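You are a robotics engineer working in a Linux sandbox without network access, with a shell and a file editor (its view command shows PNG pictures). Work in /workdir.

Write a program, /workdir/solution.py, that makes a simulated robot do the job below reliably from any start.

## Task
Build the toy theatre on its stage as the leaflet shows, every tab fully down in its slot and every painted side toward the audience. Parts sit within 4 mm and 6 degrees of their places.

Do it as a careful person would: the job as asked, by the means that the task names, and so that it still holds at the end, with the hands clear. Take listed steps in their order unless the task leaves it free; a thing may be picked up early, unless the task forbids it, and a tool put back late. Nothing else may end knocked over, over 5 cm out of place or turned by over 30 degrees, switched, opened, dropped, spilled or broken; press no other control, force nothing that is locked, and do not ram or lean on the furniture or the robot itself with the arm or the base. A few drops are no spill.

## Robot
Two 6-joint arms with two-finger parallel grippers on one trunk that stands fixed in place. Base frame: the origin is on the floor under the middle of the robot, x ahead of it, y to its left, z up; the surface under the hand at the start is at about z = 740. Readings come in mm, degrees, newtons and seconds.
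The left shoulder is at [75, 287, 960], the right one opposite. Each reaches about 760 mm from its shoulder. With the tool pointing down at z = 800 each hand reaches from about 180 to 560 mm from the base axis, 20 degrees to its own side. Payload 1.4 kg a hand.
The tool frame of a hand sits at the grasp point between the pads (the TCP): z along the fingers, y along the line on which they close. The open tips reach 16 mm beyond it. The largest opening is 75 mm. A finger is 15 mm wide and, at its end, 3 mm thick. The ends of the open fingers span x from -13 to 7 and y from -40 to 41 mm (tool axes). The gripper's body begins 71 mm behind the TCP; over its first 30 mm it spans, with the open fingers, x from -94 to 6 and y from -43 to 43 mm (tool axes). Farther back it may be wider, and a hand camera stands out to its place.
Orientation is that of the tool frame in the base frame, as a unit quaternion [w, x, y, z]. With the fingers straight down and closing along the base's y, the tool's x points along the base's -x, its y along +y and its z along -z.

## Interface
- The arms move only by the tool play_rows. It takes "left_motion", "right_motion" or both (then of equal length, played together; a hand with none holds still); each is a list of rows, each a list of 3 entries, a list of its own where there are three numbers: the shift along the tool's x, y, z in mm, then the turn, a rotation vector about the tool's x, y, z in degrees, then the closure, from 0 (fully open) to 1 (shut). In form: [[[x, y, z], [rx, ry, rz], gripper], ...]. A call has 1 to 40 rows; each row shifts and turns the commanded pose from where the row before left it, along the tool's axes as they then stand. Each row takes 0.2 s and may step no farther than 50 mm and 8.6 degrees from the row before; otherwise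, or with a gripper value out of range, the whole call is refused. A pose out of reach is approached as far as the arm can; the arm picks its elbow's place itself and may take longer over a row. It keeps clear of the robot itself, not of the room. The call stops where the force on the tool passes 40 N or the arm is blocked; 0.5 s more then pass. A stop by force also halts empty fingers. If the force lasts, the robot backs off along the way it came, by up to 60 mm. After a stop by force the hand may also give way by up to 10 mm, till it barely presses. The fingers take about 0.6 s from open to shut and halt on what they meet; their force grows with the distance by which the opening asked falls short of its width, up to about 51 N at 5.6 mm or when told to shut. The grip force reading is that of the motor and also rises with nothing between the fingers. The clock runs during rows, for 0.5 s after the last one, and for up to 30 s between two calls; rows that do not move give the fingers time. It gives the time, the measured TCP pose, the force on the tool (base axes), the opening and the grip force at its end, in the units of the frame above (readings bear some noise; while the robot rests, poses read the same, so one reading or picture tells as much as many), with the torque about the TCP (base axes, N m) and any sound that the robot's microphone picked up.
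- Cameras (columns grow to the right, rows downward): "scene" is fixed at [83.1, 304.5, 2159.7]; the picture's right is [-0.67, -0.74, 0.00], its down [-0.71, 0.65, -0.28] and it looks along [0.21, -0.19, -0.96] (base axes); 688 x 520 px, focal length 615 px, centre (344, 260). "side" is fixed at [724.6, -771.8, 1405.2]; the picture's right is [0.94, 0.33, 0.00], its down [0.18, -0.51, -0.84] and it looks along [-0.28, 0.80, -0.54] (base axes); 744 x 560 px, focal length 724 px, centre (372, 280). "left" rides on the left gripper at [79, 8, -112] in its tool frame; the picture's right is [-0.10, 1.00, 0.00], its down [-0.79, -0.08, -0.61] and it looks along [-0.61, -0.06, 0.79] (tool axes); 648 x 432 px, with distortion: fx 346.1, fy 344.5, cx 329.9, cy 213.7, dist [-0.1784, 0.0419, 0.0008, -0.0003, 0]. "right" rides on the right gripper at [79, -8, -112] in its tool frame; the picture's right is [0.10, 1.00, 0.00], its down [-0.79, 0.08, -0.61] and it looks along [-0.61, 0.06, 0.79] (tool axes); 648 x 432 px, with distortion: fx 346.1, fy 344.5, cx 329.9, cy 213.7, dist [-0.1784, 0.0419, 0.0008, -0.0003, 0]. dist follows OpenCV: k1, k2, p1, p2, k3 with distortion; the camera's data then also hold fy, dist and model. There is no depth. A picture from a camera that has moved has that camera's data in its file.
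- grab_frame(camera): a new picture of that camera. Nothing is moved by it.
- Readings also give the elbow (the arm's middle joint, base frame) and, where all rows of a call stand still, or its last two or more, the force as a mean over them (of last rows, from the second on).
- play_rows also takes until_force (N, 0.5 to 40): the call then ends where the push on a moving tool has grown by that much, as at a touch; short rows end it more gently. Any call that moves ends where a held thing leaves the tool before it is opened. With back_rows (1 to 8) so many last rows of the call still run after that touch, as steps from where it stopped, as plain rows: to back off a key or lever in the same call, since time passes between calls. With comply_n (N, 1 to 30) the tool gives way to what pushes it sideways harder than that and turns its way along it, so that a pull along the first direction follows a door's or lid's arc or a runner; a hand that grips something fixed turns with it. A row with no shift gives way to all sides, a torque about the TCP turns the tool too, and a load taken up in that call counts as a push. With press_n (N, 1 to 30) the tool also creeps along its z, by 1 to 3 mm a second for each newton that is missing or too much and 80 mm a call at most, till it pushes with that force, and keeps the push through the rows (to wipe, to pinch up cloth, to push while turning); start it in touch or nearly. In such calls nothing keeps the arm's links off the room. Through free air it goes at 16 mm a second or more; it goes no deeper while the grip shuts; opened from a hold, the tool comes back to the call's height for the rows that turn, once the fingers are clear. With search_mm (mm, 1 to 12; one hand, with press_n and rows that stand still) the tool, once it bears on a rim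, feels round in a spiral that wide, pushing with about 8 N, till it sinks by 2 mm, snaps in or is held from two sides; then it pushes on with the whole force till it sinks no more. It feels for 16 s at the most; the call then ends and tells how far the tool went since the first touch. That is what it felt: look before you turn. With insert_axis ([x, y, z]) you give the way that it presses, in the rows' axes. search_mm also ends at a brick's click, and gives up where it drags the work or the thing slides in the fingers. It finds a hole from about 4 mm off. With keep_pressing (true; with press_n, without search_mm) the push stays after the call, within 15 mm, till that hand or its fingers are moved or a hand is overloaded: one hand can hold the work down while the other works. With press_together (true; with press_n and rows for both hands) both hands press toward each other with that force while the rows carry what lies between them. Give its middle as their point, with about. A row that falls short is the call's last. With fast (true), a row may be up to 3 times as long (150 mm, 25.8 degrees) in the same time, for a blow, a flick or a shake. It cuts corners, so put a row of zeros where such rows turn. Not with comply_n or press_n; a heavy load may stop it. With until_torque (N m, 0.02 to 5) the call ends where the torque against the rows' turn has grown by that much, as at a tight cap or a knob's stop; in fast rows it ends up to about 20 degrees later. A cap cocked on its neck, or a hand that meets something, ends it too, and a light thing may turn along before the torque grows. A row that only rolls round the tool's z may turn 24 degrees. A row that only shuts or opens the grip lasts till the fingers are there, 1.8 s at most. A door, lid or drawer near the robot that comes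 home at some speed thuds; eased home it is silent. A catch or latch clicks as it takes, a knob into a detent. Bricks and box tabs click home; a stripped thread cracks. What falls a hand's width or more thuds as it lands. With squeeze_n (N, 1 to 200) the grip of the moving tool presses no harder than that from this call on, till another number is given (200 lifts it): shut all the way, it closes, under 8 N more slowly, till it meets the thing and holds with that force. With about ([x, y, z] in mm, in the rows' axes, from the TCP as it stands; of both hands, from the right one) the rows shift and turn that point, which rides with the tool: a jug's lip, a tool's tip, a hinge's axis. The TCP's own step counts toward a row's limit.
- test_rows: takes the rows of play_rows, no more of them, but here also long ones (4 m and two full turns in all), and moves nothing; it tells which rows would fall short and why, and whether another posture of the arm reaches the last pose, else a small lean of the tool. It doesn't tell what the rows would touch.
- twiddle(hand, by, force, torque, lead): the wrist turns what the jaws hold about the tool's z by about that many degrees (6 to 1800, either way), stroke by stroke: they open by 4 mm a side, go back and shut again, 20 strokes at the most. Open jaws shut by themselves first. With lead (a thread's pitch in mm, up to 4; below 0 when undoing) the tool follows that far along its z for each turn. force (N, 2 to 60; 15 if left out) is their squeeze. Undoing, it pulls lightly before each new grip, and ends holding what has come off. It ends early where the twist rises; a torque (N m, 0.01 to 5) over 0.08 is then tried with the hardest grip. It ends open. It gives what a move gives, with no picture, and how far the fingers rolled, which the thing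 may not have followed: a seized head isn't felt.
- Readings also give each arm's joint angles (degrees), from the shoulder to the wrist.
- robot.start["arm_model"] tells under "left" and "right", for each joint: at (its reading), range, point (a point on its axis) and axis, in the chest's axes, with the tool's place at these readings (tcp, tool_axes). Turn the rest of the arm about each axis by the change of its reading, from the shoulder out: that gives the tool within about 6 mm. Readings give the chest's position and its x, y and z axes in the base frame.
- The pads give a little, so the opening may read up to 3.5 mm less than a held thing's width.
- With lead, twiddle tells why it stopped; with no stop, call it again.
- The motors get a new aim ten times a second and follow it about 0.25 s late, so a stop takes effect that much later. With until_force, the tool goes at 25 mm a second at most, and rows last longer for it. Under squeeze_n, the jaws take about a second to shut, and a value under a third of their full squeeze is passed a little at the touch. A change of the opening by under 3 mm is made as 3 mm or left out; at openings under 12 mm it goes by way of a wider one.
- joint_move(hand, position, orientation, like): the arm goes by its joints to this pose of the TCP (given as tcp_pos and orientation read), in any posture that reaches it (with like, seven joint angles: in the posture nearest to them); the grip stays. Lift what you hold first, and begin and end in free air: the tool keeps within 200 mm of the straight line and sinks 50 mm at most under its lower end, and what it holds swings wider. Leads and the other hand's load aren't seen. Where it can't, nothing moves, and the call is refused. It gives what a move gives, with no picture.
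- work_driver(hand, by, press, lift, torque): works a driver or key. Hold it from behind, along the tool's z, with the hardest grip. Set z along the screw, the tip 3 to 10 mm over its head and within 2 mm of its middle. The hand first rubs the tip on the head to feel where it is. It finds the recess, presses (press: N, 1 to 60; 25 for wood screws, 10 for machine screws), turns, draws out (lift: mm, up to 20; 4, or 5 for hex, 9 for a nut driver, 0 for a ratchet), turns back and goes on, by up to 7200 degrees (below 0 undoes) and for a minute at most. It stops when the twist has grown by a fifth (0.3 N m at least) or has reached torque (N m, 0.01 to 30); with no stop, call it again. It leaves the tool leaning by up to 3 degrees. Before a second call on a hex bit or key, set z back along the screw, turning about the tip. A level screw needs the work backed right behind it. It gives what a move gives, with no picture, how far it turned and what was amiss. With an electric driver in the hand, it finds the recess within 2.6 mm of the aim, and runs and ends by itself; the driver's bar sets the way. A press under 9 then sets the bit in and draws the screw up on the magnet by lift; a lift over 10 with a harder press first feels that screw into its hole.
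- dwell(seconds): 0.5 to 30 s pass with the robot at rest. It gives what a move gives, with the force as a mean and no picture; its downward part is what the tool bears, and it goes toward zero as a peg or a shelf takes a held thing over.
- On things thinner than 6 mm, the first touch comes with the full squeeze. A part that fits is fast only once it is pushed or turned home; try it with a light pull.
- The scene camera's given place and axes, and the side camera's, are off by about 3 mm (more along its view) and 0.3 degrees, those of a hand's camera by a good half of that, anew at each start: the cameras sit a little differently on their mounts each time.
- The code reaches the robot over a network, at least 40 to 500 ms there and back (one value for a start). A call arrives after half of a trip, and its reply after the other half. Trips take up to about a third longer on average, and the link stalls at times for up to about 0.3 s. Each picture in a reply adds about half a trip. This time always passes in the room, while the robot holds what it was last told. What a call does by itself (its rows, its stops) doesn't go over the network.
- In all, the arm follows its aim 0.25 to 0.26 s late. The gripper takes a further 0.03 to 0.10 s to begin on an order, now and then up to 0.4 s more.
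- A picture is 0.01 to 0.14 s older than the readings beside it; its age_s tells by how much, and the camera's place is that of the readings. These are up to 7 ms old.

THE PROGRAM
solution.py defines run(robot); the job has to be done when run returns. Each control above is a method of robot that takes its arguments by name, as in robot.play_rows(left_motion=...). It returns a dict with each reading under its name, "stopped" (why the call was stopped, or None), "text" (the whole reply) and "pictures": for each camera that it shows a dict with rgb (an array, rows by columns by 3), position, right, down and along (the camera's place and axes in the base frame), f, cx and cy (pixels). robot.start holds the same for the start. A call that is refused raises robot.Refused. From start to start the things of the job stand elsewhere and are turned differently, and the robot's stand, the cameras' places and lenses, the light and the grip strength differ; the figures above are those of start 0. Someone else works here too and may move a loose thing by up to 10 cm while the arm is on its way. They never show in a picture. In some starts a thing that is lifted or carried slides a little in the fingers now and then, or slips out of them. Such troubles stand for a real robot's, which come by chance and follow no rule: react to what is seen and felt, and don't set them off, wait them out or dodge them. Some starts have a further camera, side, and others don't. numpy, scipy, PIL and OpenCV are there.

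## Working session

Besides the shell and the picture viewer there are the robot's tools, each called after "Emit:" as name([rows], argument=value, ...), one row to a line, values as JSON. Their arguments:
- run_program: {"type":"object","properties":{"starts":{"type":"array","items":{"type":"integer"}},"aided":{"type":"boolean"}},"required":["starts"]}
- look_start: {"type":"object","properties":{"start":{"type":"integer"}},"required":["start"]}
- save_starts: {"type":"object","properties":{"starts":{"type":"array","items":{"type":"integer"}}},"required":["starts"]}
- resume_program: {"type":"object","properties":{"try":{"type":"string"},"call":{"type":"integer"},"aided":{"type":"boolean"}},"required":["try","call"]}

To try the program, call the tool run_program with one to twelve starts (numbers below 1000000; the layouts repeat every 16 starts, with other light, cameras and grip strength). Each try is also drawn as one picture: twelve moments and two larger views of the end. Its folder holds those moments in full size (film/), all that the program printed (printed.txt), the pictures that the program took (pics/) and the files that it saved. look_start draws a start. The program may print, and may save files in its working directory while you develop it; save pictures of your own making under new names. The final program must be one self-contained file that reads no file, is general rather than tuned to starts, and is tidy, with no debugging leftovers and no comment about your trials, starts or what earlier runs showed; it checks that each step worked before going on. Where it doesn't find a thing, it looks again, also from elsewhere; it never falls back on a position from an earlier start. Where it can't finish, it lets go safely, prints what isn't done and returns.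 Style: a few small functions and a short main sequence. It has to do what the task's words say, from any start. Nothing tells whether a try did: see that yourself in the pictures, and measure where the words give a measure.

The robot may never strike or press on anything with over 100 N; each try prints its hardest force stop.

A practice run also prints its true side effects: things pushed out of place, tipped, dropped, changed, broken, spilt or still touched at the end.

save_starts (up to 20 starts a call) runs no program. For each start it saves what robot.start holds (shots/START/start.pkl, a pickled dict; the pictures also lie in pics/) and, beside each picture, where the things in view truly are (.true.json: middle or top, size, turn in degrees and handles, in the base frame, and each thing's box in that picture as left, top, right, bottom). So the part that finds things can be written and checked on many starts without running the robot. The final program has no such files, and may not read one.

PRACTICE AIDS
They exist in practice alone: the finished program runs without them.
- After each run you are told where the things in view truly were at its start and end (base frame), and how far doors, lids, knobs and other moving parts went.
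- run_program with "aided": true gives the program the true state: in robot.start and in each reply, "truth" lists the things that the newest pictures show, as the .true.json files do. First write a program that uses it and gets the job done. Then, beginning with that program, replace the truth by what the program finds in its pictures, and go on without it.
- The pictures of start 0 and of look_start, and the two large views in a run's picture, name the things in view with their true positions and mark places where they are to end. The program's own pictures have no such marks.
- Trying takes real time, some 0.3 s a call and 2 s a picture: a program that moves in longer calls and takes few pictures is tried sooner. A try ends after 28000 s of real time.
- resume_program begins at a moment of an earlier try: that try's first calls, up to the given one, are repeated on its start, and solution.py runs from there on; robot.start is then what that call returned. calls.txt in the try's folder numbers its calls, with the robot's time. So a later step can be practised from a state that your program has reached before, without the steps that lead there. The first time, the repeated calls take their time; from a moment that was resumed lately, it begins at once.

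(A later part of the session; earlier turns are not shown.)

```bash
cd /workdir/src; cat b_world.py g_survey.py
```

```text
# ---------------------------------------------------------------- the kit
# Frames of the kit: x away from the audience, y to its left, z up. A board's origin is the middle of
# its top; a part's origin is the middle of the line where its tab begins.

STAGE_TOP, RACK_TOP, MAT_TOP, TABLE_TOP = 771.0, 766.0, 749.0, 740.0
TAB, PEG, CARD, MOUTH = 12.0, 9.0, 3.0, 2.5
COLUMN_TOP, BEAM, SWAG = 126.0, (22.0, 264.0, 24.0), 24
FIELD = 170
ATTITUDES = [turn_y(roll) @ turn_z(facing) for roll in (0, 90, 180, 270) for facing in (0, 180)]   # of a lying beam


def mirrored(outline):
    return [(-y, z) for y, z in outline[::-1]]


def symmetric(half):
    return half + mirrored([point for point in half if point[0]])


HOUSE = [(28, 0), (28, 103), (30, 103), (21, 113), (-12, 113), (-12.5, 118), (-10, 125), (-22, 125), (-20, 118),
         (-21, 113), (-30, 103), (-28, 103), (-28, 0)]
CURTAIN = [(17.5, 0), (17.5, 124), (-27.1, 124), (-24.8, 111), (-20.8, 97), (-14.8, 82), (-6.8, 66), (1.7, 48),
           (-17.5, 0)]
# name: outline (y, z) above the tab, tab length, rack, place in the rack, place on the stage, points to pinch
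CARDS = {
    "bridge": (symmetric([(50, 0), (50, 35.5), (10, 53.5), (10, 65), (0, 70.3)]), 60, 1, (0, 50), (58, 0),
               [(0, 50), (25, 32), (-25, 32), (38, 22), (-38, 22)]),
    "wave": (symmetric([(57, 0)] + [(y, 18 + 4 * abs(np.sin(y * np.pi / 16))) for y in (57, *range(52, -1, -4))]), 70, 1,
             (-110, 42), (2, 0), [(y, 16) for y in (8, -8, 24, -24, 40, -40)]),
    "gondola": ([(36, 0), (36, 10.5), (42, 15), (46, 23), (50, 38), (46, 28), (40, 22), (30, 19.3), (13.5, 18.3),
                 (13.5, 34), (-10, 34), (-10, 18.3), (-28, 20), (-36, 24), (-41, 31), (-43.5, 42), (-51, 42), (-51, 29),
                 (-47, 22), (-42, 14), (-36, 10.3), (-36, 0)], 50, 1, (-55, -52), (30, 0), [(2, 23), (2, 28)]),
    "harlequin": (symmetric([(14.3, 0), (14.3, 4), (8.4, 4), (8.4, 23), (14.7, 34.5), (8.6, 43), (8.5, 45.5), (5.3, 47),
                             (5.7, 54), (10.5, 54.3), (11.7, 61.5), (0, 59.7)]), 18, -1, (-55, -28), (-26, 54),
                  [(0, 44), (0, 36)]),
    "lady": (symmetric([(14.3, 0), (13.6, 12), (12, 19), (9, 25), (14.6, 33.7), (8.4, 43), (8.3, 45), (5.3, 47),
                        (5.8, 52.5), (7, 57), (5, 61.5), (0, 63)]), 18, -1, (-55, -84), (-26, 18), [(0, 44), (0, 36)]),
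    "clown": (symmetric([(14.3, 0), (14.3, 4), (9, 4), (9, 23), (10.3, 24), (10.5, 27.5), (14.7, 34.5), (9.3, 42),
                         (9, 45.5), (5.5, 47.5), (6.3, 54), (0, 69)]), 18, -1, (-55, 84), (-26, -18),
              [(0, 44), (0, 36)]),
    "doctor": (symmetric([(14.3, 0), (14.3, 4), (13, 4), (8.6, 45), (5.5, 47), (5.8, 54), (11.7, 54), (11.7, 57.5),
                          (6.3, 57.5), (6.3, 63.7)]), 18, -1, (-55, 28), (-26, -54), [(0, 44), (0, 36)]),
    "orange house": (HOUSE, 36, 1, (55, -70), (58, 84), [(0, 100), (14, 96), (-14, 96), (14, 75), (-14, 75)]),
    "pink house": (mirrored(HOUSE), 36, 1, (55, 20), (58, -84), [(0, 100), (14, 96), (-14, 96), (14, 75), (-14, 75)]),
    "backdrop": (symmetric([(108, 0), (108, 138)]), 120, 1, (110, 0), (86, 0),
                 [(y, 126) for y in range(-90, 91, 15)] + [(92, 90), (-92, 90)]),
    "left curtain": (CURTAIN, 24, -1, (110, 75), (-54, 96.6), [(-4, 108), (2, 90)]),
    "right curtain": (mirrored(CURTAIN), 24, -1, (110, -15), (-54, -96.6), [(4, 108), (-2, 90)]),
    "crest": (symmetric([(25, 0), (25, 5), (29, 9), (35.2, 16), (35.2, 38), (27, 35.5), (17, 34), (15, 45), (11, 44),
                         (5, 36), (3, 44), (0, 48)]), 36, -1, (-110, 0), (0, 0), [(0, 27), (18, 23), (-18, 23)]),
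}
# name: place in the right rack, place on the stage
COLUMNS = {"left column": ((55, -45), (-82, 116)), "right column": ((55, -92), (-82, -116))}


def prism(base, lift, smooth):
    """Faces (corners, group) of a polygon drawn out along its normal; smooth sides form one group."""
    base = np.array(base, float)
    top = base + lift
    sides = [(np.array([base[i - 1], base[i], top[i], top[i - 1]]), 2 if smooth else 2 + i) for i in range(len(base))]
    return [(base[::-1], 0), (top, 1)] + sides


def rectangle(x, y, length, width, z=0.0):
    return np.array([(x + i * length / 2, y + j * width / 2, z) for i, j in ((1, -1), (1, 1), (-1, 1), (-1, -1))])


def board(length, width, height):
    return prism(rectangle(0, 0, length, width, -height), (0, 0, height), False)


class Body:
    """A rigid thing, placed in the base frame or on its parent (a board or an arm)."""
    SLOT = 9

    def __init__(self, name, faces, place, spacing=4):
        self.name, self.place, self.parent, self.first, self.pivot, self.spacing = name, place, None, place, pose(), spacing
        self.faces, self.samples, self.slots, self.field = [], np.zeros((0, 10)), [], None
        self.add(faces)
        corners = np.vstack([face[0] for face in faces])
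        self.low, self.high = corners.min(0), corners.max(0)
        self.middle, self.seat, self.unseen = pose((self.low + self.high) / 2), None, False

    def add(self, faces, spacing=None):
        """Keeps the faces, and samples of their edges: point, direction, inward direction, group."""
        for corners, group in faces:
            following = np.roll(corners, -1, 0)
            normal = unit(np.cross(corners, following).sum(0))
            self.faces.append((corners, normal, group))
            for a, b in zip(corners, following):
                count, along = int(norm(b - a) / (spacing or self.spacing) + 0.2), unit(b - a)
                rows = [np.r_[a + (b - a) * (i + 0.5) / count, along, np.cross(normal, along), group] for i in range(count)]
                self.samples = np.vstack([self.samples] + rows)

    def cut(self, x, y, thickness, length):
        self.add([(rectangle(x, y, thickness + MOUTH, length + MOUTH, self.high[2] + 0.05), self.SLOT)])
        self.slots.append((pose((x, y, self.high[2])), thickness, length))

    @property
    def pose(self):
        return self.place if self.parent is None else self.parent.pose @ self.place

    @property
    def base(self):
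        """The board under the thing, or else the thing itself."""
        return self.parent.base if isinstance(self.parent, Body) else self

    def put(self, parent, place, pivot=np.eye(4)):
        """The pivot is the frame, in the thing's own, about which it may shift and turn in its new place."""
        self.parent, self.place, self.pivot = parent, place, pivot

    def distance(self, spheres):
        """How far the nearest of these spheres (x, y, z, radius in the base frame) is from the thing."""
        local = apply(inv(self.pose), spheres[:, :3])
        gap = np.abs(local - self.middle[:3, 3]) - (self.high - self.low) / 2
        distance = norm(np.maximum(gap, 0), axis=1) + np.minimum(gap.max(1), 0)
        if self.field is not None:
            y, z = np.clip(np.rint(local[:, 1:] + FIELD), 0, 2 * FIELD - 1).astype(int).T
            distance = np.maximum(distance, np.hypot(np.maximum(gap[:, 0], 0), self.field[z, y]))
        return (distance - spheres[:, 3]).min()


def dots(thing, T):
    """Some points on a thing's edges when it has this pose, as spheres."""
    points = apply(T, thing.samples[::len(thing.samples) // 80 + 1, :3])
    return np.c_[points, np.zeros(len(points))]


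def make_card(name, outline, tab, pinches):
    bare = symmetric([(-tab / 2, 0), (-tab / 2, 2.5 - TAB), (2.5 - tab / 2, -TAB)])
    outline = outline + bare
    card = Body(name, prism([(-CARD / 2, y, z) for y, z in outline], (CARD, 0, 0), True), pose(), 2 if tab < 20 else 3)
    card.add([(np.array([(-CARD / 2 - 0.05, y, z) for y, z in bare[::-1]]), 3)], 1.5)
    outside = cv2.fillPoly(np.ones((2 * FIELD, 2 * FIELD), np.uint8), [np.rint(np.array(outline) + FIELD).astype(np.int32)], 0)
    card.field = cv2.distanceTransform(outside, cv2.DIST_L2, 5)
    card.thickness, card.tab, card.depth = CARD, (CARD, tab), TAB
    card.holds = [pose((0, y, z)) for y, z in pinches]
    return card


def make_column(name):
    ring = np.array([(np.cos(a), np.sin(a), 0) for a in np.arange(16) * np.pi / 8])
    faces = []
    for radius, z, height in ((4, -TAB + 2, TAB - 2), (10.7, 0, 5), (9.1, 5, 115), (10.7, 120, 6), (3.5, COLUMN_TOP, PEG)):
        faces += [(corners, 2) for corners, _ in prism(ring * radius + (0, 0, z), (0, 0, height), True)]
    column = Body(name, faces, pose())
    column.thickness, column.tab, column.depth = 21, (8, 8), TAB
    column.holds = [pose((0, 0, 105), (0, 0, facing)) for facing in range(0, 180, 30)]
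    return column


def make_beam():
    """The beam has its origin in the middle of its underside, and its pattern on the face toward -x."""
    width, length, height = BEAM
    faces = [(corners, 2) for corners, _ in prism(rectangle(0, 0, width, length), (0, 0, height), True)]
    beam = Body("beam", faces, pose())
    beam.add(faces[2::2], 2)
    beam.add([(apply(turn_y(-90), rectangle(height / 2, 0, height - 4.2, length - 4.2, width / 2 + 0.05)), Body.SLOT)])
    beam.cut(0, 0, CARD, CARDS["crest"][1])
    for y in (116, -116):
        beam.cut(0, y, 6.6, 6.6)
    beam.thickness, beam.tab, beam.depth = height, (width, 232), PEG
    beam.holds = [beam.middle @ turn_y(side) @ pose((0, y, 5)) for side in (0, 90, 180, 270) for y in (0, 30, -30)]
    return beam


STAND = [Body("shelf", board(235, 830, 40), pose((55, 0, 897))), Body("mast", board(90, 90, 700), pose((-30, 0, 1600)))]


class Kit:
    """Where all the things of the job are believed to be."""

    def __init__(self):
        self.stage = Body("stage", board(200, 270, 18.6), pose())
        self.stage.add([(rectangle(44.9, 0, 110.2, 270, 0.02), 8)])
        bordered = (self.stage.samples[:, 0] < -99.9) & (self.stage.samples[:, 9] != 1)
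        self.stage.samples = self.stage.samples[~bordered]
        self.racks = {1: Body("left rack", board(256, 224, 16.6), pose()), -1: Body("right rack", board(256, 224, 16.6), pose())}
        self.boards, self.beam = [self.stage, *self.racks.values()], make_beam()
        self.parts = {"beam": self.beam}
        for name, (outline, tab, side, stock, goal, pinches) in CARDS.items():
            self.stock(make_card(name, outline, tab, pinches), self.racks[side], stock, goal)
        for name, (stock, goal) in COLUMNS.items():
            self.stock(make_column(name), self.racks[-1], stock, goal)
        self.things = self.boards + list(self.parts.values())
        self.lay_out(pose((450, 0, STAGE_TOP)))

    def stock(self, part, rack, stock, goal):
        self.parts[part.name] = part
        part.put(rack, pose((*stock, 0)))
        rack.cut(*stock, *part.tab)
        if part.name != "crest":
            self.stage.cut(*goal, *part.tab)
        holder = self.beam if part.name == "crest" else self.stage
        part.goal = holder, holder.slots[0 if holder is self.beam else -1][0]

    def goal(self, part):
        """The holder and the place on it where a part belongs; the beam's follows the columns' pegs."""
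        if part is not self.beam:
            return part.goal
        left, right = [apply(self.parts[name].place, (0, 0, COLUMN_TOP / 2)) for name in COLUMNS]
        turn = np.degrees(np.arctan2(right[0] - left[0], left[1] - right[1]))
        return self.stage, pose((*(left + right)[:2] / 2, COLUMN_TOP), (0, 0, turn))

    def lying(self, middle):
        """The beam's pose when laid along the y axis of this level pose, on the face that is now undermost."""
        tops = [thing.place[2, 3] for thing in self.boards + [self.mat]
                if thing.distance(np.r_[middle[:2, 3], thing.place[2, 3], 0][None]) < (18 if thing is self.mat else 1)]
        attitude = max(ATTITUDES, key=lambda A: (A * self.beam.pose)[:3, :3].sum())
        return levelled(middle, max(tops + [TABLE_TOP]) + BEAM[2] / 2) @ attitude @ inv(self.beam.middle)

    def lay_beam(self, T):
        self.beam.put(None, T, inv(T) @ pose((T @ self.beam.middle)[:3, 3]))
        self.beam.first = T

    def lay_out(self, stage_pose):
        """Places the stage, and the racks and the beam where they usually lie beside it."""
        self.stage.place, self.beam.place = stage_pose, stage_pose @ pose((-150, 0, MAT_TOP - STAGE_TOP))
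        for side, rack in self.racks.items():
            rack.place = stage_pose @ pose((-25, 282 * side, RACK_TOP - STAGE_TOP))
        for thing in self.boards + [self.beam]:
            thing.first = thing.place
        self.mat = Body("mat", board(300, 780, 9), stage_pose @ pose((-29, 0, MAT_TOP - STAGE_TOP)), 400)
        table = Body("table", board(1000, 1600, 40), stage_pose @ pose((270, 0, TABLE_TOP - STAGE_TOP)), 400)
        leaflet = Body("leaflet", board(40, 900, 280), stage_pose @ pose((170, 0, -40), (0, 25, 0)) @ pose((0, 0, 320)))
        self.room = [self.mat, table, leaflet, *STAND]


# ---------------------------------------------------------------- finding the kit, and the arms' own errors

# x, y, z of the tool over the stage's middle, and its sideways tilt, pitch and roll
SURVEY = [(-70, 60, 210, 0, -10, 0), (-50, 70, 190, 10, 0, -90), (-20, 20, 150, 40, 0, -90), (-90, 40, 110, 5, 0, -90),
          (-60, -20, 150, 10, 0, 80), (-150, 110, 150, 15, -25, -20), (-110, 280, 200, 0, -5, 0),
          (-60, 330, 190, 0, 0, -90)]


def clear_view(cell):
    """Takes both hands up and out to their sides."""
    for arm in sorted(cell.arms.values(), key=lambda arm: -arm.side * arm.pose[1, 3]):
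        goal = home(arm.side)
        up = [q for q in (arm.solve(raised(arm.pose, h)) for h in np.arange(0, 1020 - arm.pose[2, 3], 20)) if q is not None]
        start = up[-1] if up else arm.q
        arm.follow(up + list(np.linspace(start, arm.need(goal), int(np.abs(start - arm.need(goal)).max() / 4) + 2)))
        x, y, z, w = Rotation.from_matrix(goal[:3, :3]).as_quat()
        arm.read(cell.robot.joint_move(hand=arm.name, position=goal[:3, 3].tolist(), orientation=[w, x, y, z]))
        arm.command = goal


def find_stage(cell):
    kit = cell.kit
    for _ in range(3):
        view = cell.view()
        kit.lay_out(pose((450, 0, STAGE_TOP)))
        kit.stage.place = search([view], kit.stage, pose_grid((170, 260, 0, 0, 0, 8), (4, 4, 1, 1, 1, 2)), 1.5)[0]
        fit = Fit([view], kit.stage, FLAT_SPREAD)
        if fit.share > 0.5:
            return kit.lay_out(levelled(kit.stage.place, STAGE_TOP))
    raise Trouble("the stage is not seen")


def sighting(cell, arm, thing):
    """The arm's joint readings and its camera's pose as seen from a board, or None."""
    view, known = cell.view(arm), thing.place
    pivot = inv(known) @ view.pose
    thing.place = search([view], thing, pivot @ pose_grid((0, 0, 0, 9, 9, 6), (1, 1, 1, 0.5, 0.5, 1.5)) @ inv(pivot), 2)[0]
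    Fit([view], thing, (20, 20, 20, 5, 5, 5))
    fit = Fit([view], thing, (20, 20, 20, 5, 5, 5))
    seen, thing.place = known @ inv(thing.place) @ view.pose, known
    return (arm, arm.motors, inv(cell.kit.stage.place) @ seen) if fit.count > 80 and fit.share > 0.7 else None


def survey_pose(cell, arm, x, y, z, tilt, pitch, roll):
    """A tool pose over the arm's own side of the kit, drawn back till it is within reach."""
    T = cell.kit.stage.place @ pose((x, y * arm.side, z)) @ turn_x(-tilt * arm.side) @ turn_y(pitch) @ turn_z(roll * arm.side)
    for back in range(0, 170, 20):
        q = arm.solve(pose((-back, 0, 0)) @ T @ DOWN, 20)
        if q is not None and cell.clearance(arm, q, 20) > 30:
            return pose((-back, 0, 0)) @ T @ DOWN


def calibrate(cell):
    """Looks at the boards from several postures, and works out the joints' offsets and the cameras' places."""
    kit, sightings = cell.kit, []
    stage, eyes = kit.stage.place, {side: arm.eye for side, arm in cell.arms.items()}

    def stage_at(x):
        return turn_z(x[4]) @ stage @ pose(x[:3], (0, 0, x[3]))

    def errors_of(arm, x):
        own = x[5:17] if arm.side > 0 else x[17:]
        return own[:6], pose(own[6:9], own[9:]) @ eyes[arm.side]

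    def misfit(x):
        misses = [x / np.r_[6, 6, 4, 0.5, 2, np.tile([2.5] * 6 + [1.6] * 3 + [0.2] * 3, 2)]]
        for arm, q, seen in sightings:
            offsets, eye = errors_of(arm, x)
            miss = twist(inv(stage_at(x) @ seen) @ links(q + offsets, arm.side)[-1] @ eye) / (1, 1, 1, 0.2, 0.2, 0.2)
            misses.append(miss / (1 + miss @ miss / 30) ** 0.25)
        return np.concatenate(misses)

    for side, arm in cell.arms.items():
        for numbers in SURVEY:
            T = survey_pose(cell, arm, *numbers)
            if T is not None:
                cell.travel(arm, T, 20)
                sightings += filter(None, [sighting(cell, arm, kit.racks[side] if numbers[1] > 200 else kit.stage)])
                found = least_squares(misfit, np.zeros(29)).x
                for each in cell.arms.values():
                    each.adjust(*errors_of(each, found))
                kit.lay_out(stage_at(found))
        if sum(each is arm for each, _, _ in sightings) < 3:
            raise Trouble("a hand camera does not find the stage")
        cell.withdraw(arm)
    cell.scene_error = kit.stage.place @ inv(stage)


def spot_beam(kit, view):
    """Finds the lying beam in the scene picture as a red bar."""
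    grid = kit.stage.first @ pose((-120, 0, 5)) @ pose_grid((180, 400, 0, 0, 0, 45), (4, 8, 1, 1, 1, 3))
    probes = [(x, y, -0.5 if x else 1) for x in (-26, 0, 26) for y in range(-120, 121, 20)] + [(0, 146, -1), (0, -146, -1)]
    scores = 0
    for x, y, weight in probes:
        red, green, blue = view.colours(grid[:, :3, :3] @ (x, y, 0) + grid[:, :3, 3])
        scores += weight * np.clip((red - 2 * green + blue) / (red + green + blue), 0, 0.25)
    if scores.max() < 0.7:
        raise Trouble("the beam is not seen")
    kit.lay_beam(kit.lying(grid[scores.argmax()]))


def overview(cell):
    """With the hands out of the way, finds again in the scene picture what lies loose."""
    for arm in cell.arms.values():
        if not cell.held(arm):
            cell.withdraw(arm)
    view = cell.view()
    for thing in cell.kit.boards:
        cell.locate(view, thing, FLAT_SPREAD, MOVED_SEARCHES)
    if cell.kit.beam.parent is None:
        spot_beam(cell.kit, view)


def swags(view, T):
    """How clearly (up to 1) the front of a beam in this pose shows the row of swags on its upper half."""
    bands = []
    for heights in ((13, 15, 17), (3, 4.5, 6)):
        green = np.log(view.colours(apply(T, [[(-11, y, z) for y in range(-120, 120)] for z in heights]))[1])
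        ripple = cv2.blur(green, (5, 1)) - cv2.blur(green, (SWAG, 1))
        limit = np.quantile(np.abs(ripple), 0.8)
        bands.append(ripple.clip(-limit, limit))
    upper, lower = [(band[:, SWAG:] * band[:, :-SWAG]).mean() for band in bands]
    return (upper - max(lower, 0)) / (np.square(bands).mean((1, 2)).max() + 1e-9)


def beam_evidence(view, T):
    """How well a view bears out a pose of the beam: swags on its front, none on its back, a dark slot on top."""
    camera, evidence = apply(inv(T), view.pose[:3, 3]), 0
    if unit(camera - (-11, 0, 12))[0] < -0.25:
        evidence += swags(view, T) - 0.28
    if unit(camera - (11, 0, 12))[0] > 0.25:
        evidence -= max(swags(view, T @ turn_z(180)) - 0.28, 0)
    if unit(camera - (0, 0, 24))[2] > 0.25:
        slot, beside = [view.colours(apply(T, [(0, y + at, 24) for y in range(-10, 11)])) for at in (0, 40)]
        evidence += min(np.log(beside[0].mean() / slot[0].mean()), 0.6) - 0.2
    return evidence


def read_beam(cell, view):
    """Fits the beam to a view as lying on each of its faces, either way round; tells whether one of these is borne out."""
    beam, best, spot = cell.kit.beam, 0.06, cell.kit.beam.place
    found = None
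    for attitude in ATTITUDES:
        cell.kit.lay_beam(spot @ beam.middle @ attitude @ inv(beam.middle))
        with contextlib.suppress(Trouble):
            if cell.locate(view, beam) and beam_evidence(view, beam.place) > best:
                best, found = beam_evidence(view, beam.place), levelled(beam.place, beam.first[2, 3])
    cell.kit.lay_beam(spot if found is None else found)
    return found is not None


def inspect_beam(cell):
    """Looks at the lying beam from near, to tell which of its faces is which."""
    def worth(view):
        way = unit(view.pose[:3, 3] - centre)
        side = np.sign(way[0]) * 11.0
        points = [centre + unit(beam.place[:3, 1]) * y + (side, 0, z) for y in range(-110, 111, 20) for z in (-8, 11)]
        labels = view.lookup(view.render(), view.project(apply(inv(view.pose), points)))
        return np.mean((labels - 1) // 10 == view.things.index(beam)) ** 2 * min(1, 2.5 * norm(np.cross(way, beam.place[:3, 1])[2]))

    beam = cell.kit.beam
    centre, arm = (beam.place @ beam.middle)[:3, 3], cell.arms[1 if beam.place[1, 3] > 0 else -1]
    for azimuths in ((0, 30, -30), (180, 150, 210)):
        posts = viewpoints(cell, arm, centre, (280, 340, 400), azimuths, (55, 68), (0, 90, -90, 45, -45))
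        if take_post(cell, arm, posts, worth) > 0.5 and read_beam(cell, cell.view(arm)):
            return
        cell.withdraw(arm)
    raise Trouble("neither the beam's slot nor its pattern is seen")


def survey(cell):
    clear_view(cell)
    find_stage(cell)
    calibrate(cell)
    overview(cell)
    inspect_beam(cell)
```

```bash
cd /workdir; sed -n 335,380p runs/037_start128/log.txt | cut -c1-200; sed -n 150,185p runs/037_start128/log.txt | cut -c1-200; grep -n "TROUBLE" runs/037_start128/log.txt
```

```text
       grip 29.0 29.2
       loc v107 stage n289 0.92 at[-44.   -3.4   1.   -0.3  -0.1   0.5]
       loc v108 stage n112 0.94 at[-47.7  -0.6   4.    0.8  -0.1  -0. ]
     fit v108 orange h n211 0.81 mv[ 0.   0.2 -1.4  0.3  0.  -0.3]
   released orange house True [ 0.   0.2 -1.4  0.3  0.  -0.3]
== backdrop t1318 c458 p108 r1499
   pick backdrop t1318 c458 p108 r1501 left cost 6.4 pinch(-15,126) z=(0.00,-0.34,-0.94) open 29
       loc v109 left rack n219 0.72 at[-69.3   0.2   0.8   0.2   0.2   0.6]
       grip 0 2.2
   insert t1338 c464 p109 r1515 stage [86.  0.  0.]
       post 0.58
       loc v110 stage n222 0.90 at[-44.5  -6.6   2.1  -0.1  -0.3   0.3]
       loc v111 stage n102 0.87 at[-45.7  -2.7  -1.7   0.2   0.2   0.4]
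     fit v111 backdrop n225 0.95 mv[  0.4  -2.9 -11.2  -0.   -0.3   0. ]
   !TROUBLE a place is out of reach t1381 c473 p111 r1570 ['set_part', 'carry', 'insert', 'settle', 'need']
set_part backdrop: a place is out of reach
       grip 0 2.2
       loc v112 stage n187 0.94 at[-44.8  -3.6   0.1  -0.    0.    0.4]
       loc v112 left rack n225 0.95 at[-66.7  -0.4  -0.   -0.    0.    0.3]
       loc v112 right rack n235 0.84 at[-29.3  -1.    0.4  -0.   -0.1   0.8]
       spot [-96. 272.  -5.   0.  -0.   0.]
== backdrop t1395 c477 p112 r1599
   insert t1395 c477 p112 r1599 stage [86.  0.  0.]
   !TROUBLE a place is out of reach t1395 c477 p112 r1599 ['set_part', 'carry', 'insert', 'travel', 'need']
set_part backdrop: a place is out of reach
       grip 0 2.2
       loc v113 stage n187 0.94 at[-44.8  -3.6   0.1  -0.    0.    0.4]
       loc v113 left rack n222 0.94 at[-66.7  -0.3  -0.   -0.   -0.    0.3]
       loc v113 right rack n233 0.76 at[-29.3  -0.8   1.2  -0.   -0.    0.7]
       spot [-96. 312.  -5.   0.  -0.  -3.]
== backdrop t1398 c479 p113 r1608
   insert t1398 c479 p113 r1608 stage [86.  0.  0.]
   !TROUBLE a place is out of reach t1398 c479 p113 r1608 ['set_part', 'carry', 'insert', 'travel', 'need']
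set_part backdrop: a place is out of reach
       grip 0 2.2
       loc v114 stage n186 0.93 at[-44.8  -3.6   0.1  -0.    0.    0.4]
       loc v114 left rack n226 0.94 at[-66.7  -0.3  -0.   -0.   -0.    0.3]
       loc v114 right rack n251 0.78 at[-28.6  -2.4  -4.4  -0.1  -0.1   0.9]
       spot [-92. 296.  -5.   0.  -0.  -6.]
== backdrop t1402 c481 p114 r1618
   insert t1402 c481 p114 r1618 stage [86.  0.  0.]
   !TROUBLE a place is out of reach t1402 c481 p114 r1618 ['set_part', 'carry', 'insert', 'travel', 'need']
set_part backdrop: a place is out of reach
   insert t1402 c481 p114 r1618 stage [86.  0.  0.]
   !TROUBLE a place is out of reach t1402 c481 p114 r1618 ['free_hands', 'put_away', 'insert', 'travel', 'need']
       grip 15.0 15.2
       tab 0.23 h 16.0 [ 0.2  0.2  4.   0.1 -0.  -0.3]
       tab 0.58 h 7.4 [-0.5  0.4 -4.6 -0.   0.1 -0.2]
       rub 1.5
       tab 1.03 h 4.0 [ 1.  -0.4 -8.  -0.1 -0.1  0.1]
       tab 1.03 h 4.0 [ 1.  -0.4 -8.  -0.1 -0.1  0.1]
       tab 0.30 h -0.6 [ -0.3  -0.1 -12.6  -0.2  -0.   -0.3]
       grip 29.0 29.4
       loc v56 stage n179 0.97 at[-45.6  -0.4   2.7   0.6  -0.1   0.4]
       loc v57 stage n413 0.96 at[-44.8  -4.1  -0.3  -0.2   0.2   0.5]
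     fit v57 harlequi n150 0.88 mv[ 0.2 -0.1 -0.  -0.1 -0.2 -0.3]
   released harlequin True [ 0.2 -0.1 -0.  -0.1 -0.2 -0.3]
== lady t790 c279 p57 r848
   pick lady t790 c279 p57 r848 right cost 4.4 pinch(-0,44) z=(0.00,0.34,-0.94) open 29
       loc v58 right rack n102 0.77 at[-30.9  -2.7  -2.3  -0.4   0.3   0.8]
       grip 0 2.2
   insert t813 c286 p58 r865 stage [-26.  18.   0.]
       post 0.57
       loc v59 stage n242 0.97 at[-46.8   0.1   0.6   0.6   0.    0.5]
       loc v60 stage n389 0.97 at[-44.9  -4.4   0.3  -0.2   0.2   0.5]
     fit v60 lady n92 0.75 mv[ 0.2  2.1 -0.   1.   0.1  0.3]
       tab 0.62 h 15.4 [-0.4 -0.6  3.4  0.1  0.2 -0.1]
       loc v61 stage n226 0.96 at[-47.    0.3   1.    0.5  -0.1   0.5]
       loc v62 stage n366 0.97 at[-44.8  -4.5   0.4  -0.3   0.1   0.5]
     fit v62 lady n93 0.77 mv[ 0.5  0.1 -0.3  4.8  0.1  0.2]
       tab 0.36 h 15.6 [ 0.2  0.3  2.8  5.   0.2 -0.2]
       tab 1.55 h 10.9 [ 1.   1.5 -1.9  5.1  0.1 -0.2]
       rub 1.5
       tab 1.57 h 9.5 [ 0.6  1.5 -3.3  4.8  0.  -0.1]
       rub 2.5
       tab 1.22 h 3.1 [ 1.2  0.  -9.6  4.7  0.1 -0.2]
       tab 0.66 h 0.5 [  0.6   0.6 -12.2   4.6   0.1  -0.2]
       grip 29.0 29.2
       loc v63 stage n185 0.95 at[-47.1   0.5   0.9   0.6  -0.    0.5]
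       loc v64 stage n383 0.96 at[-44.7  -4.7   0.9  -0.3   0.1   0.5]
     fit v64 lady n117 0.79 mv[-0.8  1.6  0.   3.2  0.7  2.2]
   released lady True [-0.8  1.6  0.   3.2  0.7  2.2]
118:   !TROUBLE the fingers have missed it t608 c208 p46 r650 ['attempt', 'pull_near', 'park_beam', 'pick', 'grasp']
247:   !TROUBLE a place is out of reach t1064 c372 p83 r1177 ['set_part', 'carry', 'insert', 'settle', 'need']
349:   !TROUBLE a place is out of reach t1381 c473 p111 r1570 ['set_part', 'carry', 'insert', 'settle', 'need']
358:   !TROUBLE a place is out of reach t1395 c477 p112 r1599 ['set_part', 'carry', 'insert', 'travel', 'need']
367:   !TROUBLE a place is out of reach t1398 c479 p113 r1608 ['set_part', 'carry', 'insert', 'travel', 'need']
376:   !TROUBLE a place is out of reach t1402 c481 p114 r1618 ['set_part', 'carry', 'insert', 'travel', 'need']
379:   !TROUBLE a place is out of reach t1402 c481 p114 r1618 ['free_hands', 'put_away', 'insert', 'travel', 'need']
397:   !TROUBLE the left rack is not seen where it should be t1545 c573 p124 r1758 ['attempt', 'push_back', 'locate', 'find', 'find']
```

```bash
cd /workdir/src; cat d_kin.py c_vision.py; cat ../mc.py
```

```text
# ---------------------------------------------------------------- the arms' geometry

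JOINTS = [0, 1, 3, 4, 5, 6]
UPPER_ARM, FOREARM, WRIST, HAND = 264.0, (-60.0, 0, 245.0), 74.0, (44.0, 0, 166.3)
OPENING = 75.0
DOWN = turn_y(180)


def links(q, side):
    """Frames of the shoulder, elbow, the three wrist joints and the tool; side is 1 (left) or -1."""
    shoulder = pose((60, 300 * side, 960), (0, 0, -side * q[0])) @ pose((20, 0, 0), (0, q[1], 0))
    elbow = shoulder @ pose((0, 0, UPPER_ARM), (0, q[2], 0))
    pitch = elbow @ pose(FOREARM, (0, q[3], 0))
    yaw = pitch @ pose((0, 0, WRIST), (side * (90 - q[4]), 0, 0))
    return shoulder, elbow, pitch, yaw, yaw @ turn_z(-side * q[5]) @ pose(HAND)


def joints(T, side):
    """Joint angles for a tool pose, and the reach in mm that is left over."""
    R = T[:3, :3]
    wrist = T[:3, 3] - R @ HAND - (60, 300 * side, 960)
    heading = np.arctan2(wrist[1], wrist[0])
    c, s = np.cos(heading), np.sin(heading)
    R = np.array([[c, s, 0], [-s, c, 0], [0, 0, 1]]) @ R
    pitch = np.arctan2(R[0, 2], R[2, 2]) % (2 * np.pi)
    c, s = np.cos(pitch), np.sin(pitch)
    roll = np.arctan2(s * R[2, 1] - c * R[0, 1], c * R[0, 0] - s * R[2, 0])
    out, up = np.hypot(wrist[0], wrist[1]) - 20 - WRIST * s, wrist[2] - WRIST * c
    span, forearm = np.hypot(out, up), np.hypot(FOREARM[0], FOREARM[2])
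    bend = np.arccos(min(1, max(-1, (span ** 2 - UPPER_ARM ** 2 - forearm ** 2) / (2 * UPPER_ARM * forearm))))
    shoulder = np.arctan2(out, up) - np.arctan2(forearm * np.sin(bend), UPPER_ARM + forearm * np.cos(bend))
    elbow = bend + np.arctan2(-FOREARM[0], FOREARM[2])
    q = [-side * heading, shoulder, elbow, pitch - shoulder - elbow, np.pi / 2 + side * np.arcsin(R[1, 2]), -side * roll]
    return np.degrees(q), UPPER_ARM + forearm - span


def finger_points():
    """Points on the inner and outer faces of a finger whose pad lies in the plane y = 0."""
    points = []
    for z in (16, 8, 0, -9, -18, -27, -36, -45, -54):
        back = np.interp(-z, (-16, 37, 54), (-5, -55, -92))
        thick = np.interp(-z, (-16, 13, 50), (2.6, 7.6, 24.5))
        for x in np.linspace(7, back, int((7 - back) / 10) + 2):
            points += [(x, y, z, 0) for y in np.linspace(max(0, -z / 16), thick, int(thick / 12) + 2)]
    return np.array(points)


FINGER = finger_points()
HAND_BODY = np.array([(x, y, -74, 13) for x in range(-86, -5, 16) for y in (-30, -15, 0, 15, 30)] + [(-82, 0, -96, 16)]
                     + [(-44, 0, z, 30) for z in range(-105, -181, -25)] + [(x, 0, -122, 8) for x in range(-5, 70, 10)]
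                     + [(86, y, -120, 16) for y in (-11, 0, 11)], float)


def moved(T, spheres):
    return np.c_[apply(T, spheres[:, :3]), spheres[:, 3]]


def hand_spheres(opening):
    finger = FINGER + (0, opening / 2, 0, 0)
    carriages = [(x, y * (opening / 2 + 14), -62, 10) for x in range(-83, 0, 16) for y in (1, -1)]
    return np.vstack([finger, finger * (1, -1, 1, 1), carriages, HAND_BODY])


def limb(start, end):
    return np.c_[np.linspace(start, end, 7), np.full(7, 38)]


def between(these, those):
    """The gap between two sets of spheres."""
    return (cdist(these[:, :3], those[:, :3]) - these[:, 3:] - those[:, 3]).min()


def fold_room(q, side):
    """How far the hand is from coming too near its own upper arm."""
    shoulder, elbow, _, _, tool = links(q, side)
    return between(moved(tool, HAND_BODY), limb(apply(shoulder, (0, 0, -40)), elbow[:3, 3])) - 10


def arm_spheres(q, side, opening):
    """The arm as spheres (x, y, z, radius) in the base frame."""
    shoulder, elbow, pitch, _, tool = links(q, side)
    limbs = limb(apply(shoulder, (0, 0, 70)), elbow[:3, 3]), limb(apply(elbow, (-60, 0, 0)), pitch[:3, 3])
    motor = np.array([(-50, 0, WRIST, 32), (-72, 0, WRIST, 34), (-45, 0, 40, 25)], float)
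    return np.vstack([moved(tool, hand_spheres(opening)), moved(pitch, motor), *limbs])


# ---------------------------------------------------------------- seeing

HIDDEN = -1


def camera_pose(picture):
    u, _, v = np.linalg.svd(np.array([picture["right"], picture["down"], picture["along"]]).T)
    T = pose(picture["position"])
    T[:3, :3] = u @ v
    return T


def clip_near(corners, near=15.0):
    kept = []
    for a, b in zip(np.roll(corners, 1, 0), corners):
        if (a[2] < near) != (b[2] < near):
            kept.append(a + (b - a) * (near - a[2]) / (b[2] - a[2]))
        if b[2] >= near:
            kept.append(b)
    return np.array(kept)


class View:
    """An undistorted picture, with the pose of its camera and the robot (as spheres) at that moment."""

    def __init__(self, picture, camera, things, spheres):
        self.pose, self.things, self.spheres = camera, things, spheres
        rgb, self.f = picture["rgb"], picture["f"]
        lens = np.array(picture.get("dist", np.zeros(5)), float)
        self.size = (np.array(rgb.shape[1::-1]) * (1.3 if lens.any() else 1)).astype(int)
        self.centre = self.size / 2
        given = np.array([[self.f, 0, picture["cx"]], [0, picture.get("fy", self.f), picture["cy"]], [0, 0, 1]])
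        plain = np.array([[self.f, 0, self.centre[0]], [0, self.f, self.centre[1]], [0, 0, 1]])
        u, v = cv2.initUndistortRectifyMap(given, lens, None, plain, tuple(self.size), cv2.CV_32FC1)
        self.image = cv2.remap(rgb.astype(np.float32), u, v, cv2.INTER_CUBIC, borderMode=cv2.BORDER_REPLICATE)
        self.outside = (u < 2) | (v < 2) | (u > rgb.shape[1] - 3) | (v > rgb.shape[0] - 3)

    def project(self, local):
        return local[..., :2] / np.maximum(local[..., 2:], 1) * self.f + self.centre

    def lookup(self, table, pixels):
        u, v = np.moveaxis(np.clip(np.rint(pixels), 0, self.size - 1).astype(int), -1, 0)
        return table[v, u]

    def colours(self, points):
        """Red, green and blue at these points of the base frame."""
        return np.moveaxis(self.lookup(self.image, self.project(apply(inv(self.pose), points))), -1, 0).clip(0) + 8

    def robot_nearness(self):
        """1 / depth of the robot in each pixel."""
        nearness = np.zeros(self.outside.shape, np.float32)
        local = apply(inv(self.pose), self.spheres[:, :3])
        for i in np.argsort(-local[:, 2]):
            radius, (u, v) = max(self.spheres[i, 3], 5), self.project(local[i])
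            if local[i, 2] > max(radius, 30) and abs(u) + abs(v) < 4000:
                cv2.circle(nearness, (int(u), int(v)), int(self.f * radius / local[i, 2]), 1 / (local[i, 2] - 4), -1)
        return nearness

    def render(self):
        """Which face of which thing each pixel should show."""
        nearness = self.robot_nearness()
        labels = np.where(nearness > 0, HIDDEN, 0).astype(np.int16)
        for index, thing in enumerate(self.things):
            T = inv(self.pose) @ thing.pose
            for corners, normal, group in thing.faces:
                corners, normal = apply(T, corners), T[:3, :3] @ normal
                if normal @ corners[0] < -1e-6 and corners[:, 2].max() > 15:
                    self.draw(corners, normal / (normal @ corners[0]), 10 * index + group + 1, labels, nearness)
        labels[self.outside] = HIDDEN
        labels[[0, -1]] = labels[:, [0, -1]] = HIDDEN
        return labels

    def draw(self, corners, plane, label, labels, nearness):
        pixels = self.project(corners if corners[:, 2].min() > 15 else clip_near(corners))
        low, high = np.clip([pixels.min(0), pixels.max(0) + 2], 0, self.size).astype(int)
        if (high > low).all():
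            window = np.s_[low[1]:high[1], low[0]:high[0]]
            inside = cv2.fillPoly(np.zeros((high - low)[::-1], np.uint8), [((pixels - low) * 16).astype(np.int32)], 1, shift=4)
            u, v = [(np.arange(low[i], high[i]) - self.centre[i]) / self.f * plane[i] for i in (0, 1)]
            near = np.clip(u + v[:, None] + plane[2], 1 / corners[:, 2].max(), 1 / max(corners[:, 2].min(), 15))
            front = (inside > 0) & (near.astype(np.float32) > nearness[window])
            labels[window][front], nearness[window][front] = label, near[front]

    def outward(self, T, samples):
        """Pixels of edge samples, and the directions in the picture that lead out of their faces."""
        pixels, ahead, inner = [self.project(apply(T, samples[:, :3] + 0.2 * step))
                                for step in (0, samples[:, 3:6], samples[:, 6:9])]
        normals = unit(ahead - pixels) @ [[0, 1], [-1, 0]]
        return pixels, normals * np.sign(((pixels - inner) * normals).sum(1))[:, None]

    def edges(self, body):
        """The clear edge samples of a body and of what stands on it, in its frame, each with a weight."""
        labels, found = self.render(), []
        for index, thing in enumerate(self.things):
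            if body in (thing, thing.parent):
                T = inv(self.pose) @ thing.pose
                pixels, normals = self.outward(T, thing.samples)
                a, b, c, d = [self.lookup(labels, pixels + k * normals) for k in (-2.2, -1.0, 1.4, 2.6)]
                clear = (b == 10 * index + thing.samples[:, 9] + 1) & (a == b) & (b != c) & (c == d) & (c != HIDDEN)
                samples = thing.samples[clear & (apply(T, thing.samples[:, :3])[:, 2] > 30)]
                S = pose() if thing is body else thing.place
                points = apply(S, samples[:, :3])
                weights = np.ones(len(points)) if thing is body else 0.3 / (1 + np.abs(points[:, 2]) / 15) ** 2
                found.append(np.c_[points, samples[:, 3:6] @ S[:3, :3].T, samples[:, 6:9] @ S[:3, :3].T, samples[:, 9], weights])
        return np.vstack(found)

    def measure(self, T, samples, reach):
        """Where the picture has an edge near each sample: pixels, normals, and whether there is one."""
        pixels, normals = self.outward(T, samples)
        across = np.arange(-reach - 1.5, reach + 1.6, 0.5)
        spots = pixels[:, None] + across[:, None] * normals[:, None]
        along = (normals @ [[0, 1], [-1, 0]])[:, None]
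        profile = sum(cv2.remap(self.image, (spots + k * along).astype(np.float32), None, cv2.INTER_CUBIC) for k in (-1, 0, 1)) / 3
        step, offsets = profile[:, 3:] - profile[:, :-3], (across[3:] + across[:-3]) / 2
        strength = np.where(samples[:, 9:10] == Body.SLOT, step.sum(2) / 1.73, norm(step, axis=2))
        best = np.clip((strength * np.exp(-0.5 * (offsets / reach) ** 2)).argmax(1), 1, len(offsets) - 2)
        a, b, c = [strength[np.arange(len(best)), best + k] for k in (-1, 0, 1)]
        offset = offsets[best] + 0.5 * np.clip(0.5 * (a - c) / np.minimum(a - 2 * b + c, -1e-3), -1, 1)
        return pixels + offset[:, None] * normals, normals, b > 4 + 0.06 * profile.mean((1, 2))

    def scores(self, body, grid, blur):
        """How well the body's edges lie on those of the picture after each of a grid of moves."""
        samples = self.edges(body)
        samples = samples[::len(samples) // 400 + 1]
        image = cv2.GaussianBlur(np.log(np.maximum(self.image, 0) + 25), (0, 0), 0.8)
        du, dv = cv2.Sobel(image, -1, 1, 0, scale=1 / 8), cv2.Sobel(image, -1, 0, 1, scale=1 / 8)
        uu, uv, vv = [(a * b).sum(2) for a, b in ((du, du), (du, dv), (dv, dv))]
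        usable = ~self.outside & (self.robot_nearness() < 1 / 150)
        T = inv(self.pose) @ body.pose
        normals = self.outward(T, samples)[1]
        sectors = np.rint(np.arctan2(normals[:, 1], normals[:, 0]) / (np.pi / 8)).astype(int) % 8
        moves, scores = (T @ grid).astype(np.float32), np.zeros(len(grid))
        for sector in np.unique(sectors):
            c, s = np.cos(sector * np.pi / 4), np.sin(sector * np.pi / 4)
            response = np.maximum(float(c) * (uu - vv) + float(2 * s) * uv, 0) / (uu + vv + 0.0015)
            response = cv2.GaussianBlur(response ** 2, (0, 0), blur)
            response = (response - cv2.blur(response, (21, 21))) * usable
            for sample in samples[sectors == sector]:
                local = moves[:, :3, :3] @ sample[:3].astype(np.float32) + moves[:, :3, 3]
                scores += self.lookup(response, self.project(local)) * np.sqrt(sample[10])
        return scores


def search(views, body, grid, blur=1.2, count=3):
    """Some distinct places, each a move of the grid away, where the body fits the views; the best comes first."""
    grid = body.pivot @ grid @ inv(body.pivot)
    scores, corners, found = sum(view.scores(body, grid, blur) for view in views), grid[:, :3] @ np.r_[body.low, 1], []
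    for _ in range(count):
        found.append(body.place @ grid[scores.argmax()])
        scores[norm(corners - corners[scores.argmax()], axis=1) < 2.5] = -np.inf
    return found


class Fit:
    """Moves a body till its edges lie on those in the views; spread says how far it may go about its pivot."""

    def __init__(self, views, body, spread):
        start = body.place @ body.pivot
        for reaches in ((5, 3.5), (2.5, 2, 2)):
            edges = [(view, view.edges(body)) for view in views]
            for reach in reaches:
                seen = [(view, samples, *view.measure(inv(view.pose) @ body.pose, samples, reach))
                        for view, samples in edges if len(samples)]
                for _ in range(4):
                    self.step(body, seen, reach / 5, twist(inv(start) @ body.place @ body.pivot), np.array(spread, float))
        self.place = body.place

    def step(self, body, seen, tolerance, off, spread):
        H, g = np.diag(spread ** -2), off / spread ** 2
        self.count, total = 0, 1e-6
        for view, samples, pixels, normals, found in seen:
            T, points = inv(view.pose) @ body.pose @ body.pivot, apply(inv(body.pivot), samples[:, :3])
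            local = apply(T, points)
            misses = ((view.project(local) - pixels) * normals).sum(1)
            pull = np.c_[normals, -(normals * local[:, :2]).sum(1) / local[:, 2]] * (view.f / local[:, 2:]) @ T[:3, :3]
            J = np.c_[pull, np.radians(np.cross(points, pull))]
            weights = found * samples[:, 10] / (tolerance ** 2 + misses ** 2) / 4
            H, g = H + J.T * weights @ J, g + J.T @ (weights * misses)
            self.count += samples[found & (np.abs(misses) < 0.8), 10].sum()
            total += samples[:, 10].sum()
        move = -np.linalg.solve(H, g)
        body.place = body.place @ body.pivot @ pose(move[:3], move[3:]) @ inv(body.pivot)
        self.share, self.merit = self.count / total, 0.7 * self.count - 0.4 * total


def find(views, body, spread, searches, needed, enough=1.0):
    """Fits a body to the views from its believed place, then from ever wider searches till enough of its edges agree."""
    before, best = body.place, None
    for grid in [None] + searches:
        body.place = before
        for body.place in [before] if grid is None else search(views, body, grid):
            fit = Fit(views, body, spread)
            fit.merit += sum(view.scores(body, pose()[None], 0.6)[0] for view in views) + 4 * (grid is None)
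            best = fit if best is None or fit.merit > best.merit else best
        if best.count > needed and best.share > (enough if grid is None else enough - 0.15):
            break
    if best.count < needed or best.share < 0.5:
        body.place = before
        raise Trouble(f"the {body.name} is not seen where it should be")
    body.place = best.place
    return best


"""mc.py seed0 count [layouts]: planner-only runs with random offsets"""
from dbg import *
import fake,core,sys,traceback
fake.fake()
def play(self,commands,**o):
    self.motors=commands[-1]-self.offsets; self.opening=self.asked; self.adjust(self.offsets,self.eye)
Arm.play=play
Cell.route=lambda s,arm,T,o:[arm.need(T)]
core.post_watcher=lambda *a:None; core.inspect_beam=lambda c:None; core.looks=lambda c,p:iter([1]); core.faces_away=lambda *a:False
def settle(self,T):
    self.need(raised(T,10)); self.play([self.need(T)]); self.aim=T,np.zeros(6),np.zeros(6)
Arm.settle=settle
L=list(map(int,sys.argv[3:])) or range(16)
for seed in range(int(sys.argv[1]),int(sys.argv[1])+int(sys.argv[2])):
    li=L[seed%len(L)]; rng=np.random.default_rng(seed); t=time.time()
    cell=fake.make(li,tuple(np.array(fake.LAY[li])+rng.normal(0,(7,9)))); kit=cell.kit
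    R=pose(kit.stage.place[:3,3])@turn_z(rng.normal(0,1.8))@pose(-kit.stage.place[:3,3]); b=R@kit.beam.place; kit.lay_out(R@kit.stage.place); kit.lay_beam(b)
    for a in cell.arms.values():
        a.offsets=rng.normal(0,(1.8,1,0.8,2.8,2.3,2.3)); a.play([joints(home(a.side),a.side)[0]])
    out=[]; o=core.next_move; pk=core.pick
    def pick(cell,part,st):
        c=st[0].cost+st[1].cost
        if c>19: out.append('%s:%.0f'%(part.name,c))
        pk(cell,part,st)
    core.pick=pick
    for f,*ns in [s for s in STEPS if len(s)>1]:
        ps=[kit.parts[n] for n in ns]; p=ps[0]; b=p.parent; x0=b and b.place[0,3]
        try:
            getattr(core,f.__name__)(cell,*ps)
            if f is pull_near and x0-b.place[0,3]>1:
                out.append('[%s %.0f>%.0f]'%(b.name[0],x0,b.place[0,3])); b.place=pose((rng.uniform(-2,6),rng.normal(0,2),0))@b.place@turn_z(rng.normal(0,0.7))
        except Trouble as e:
            out.append('\n   !!%s %s: %s %s'%(f.__name__,p.name,e,[fr.name for fr in traceback.extract_tb(e.__traceback__)][2:]))
            if f is not pull_near: p.put(*kit.goal(p))
            for a in cell.arms.values(): a.play([joints(home(a.side),a.side)[0]])
    core.pick=pk
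    for b in cell.pulled:
        try: push_back(cell,b)
        except Trouble as e: out.append('\n   !!push %s'%e)
    bd=kit.parts['backdrop']
    if best_grip(cell,bd,bd.pose,bd.pose)[1] is None: out.append('!!nostraighten')
    print(seed,'L%d'%li,' '.join(out),'%.0fs'%(time.time()-t),flush=True)
```

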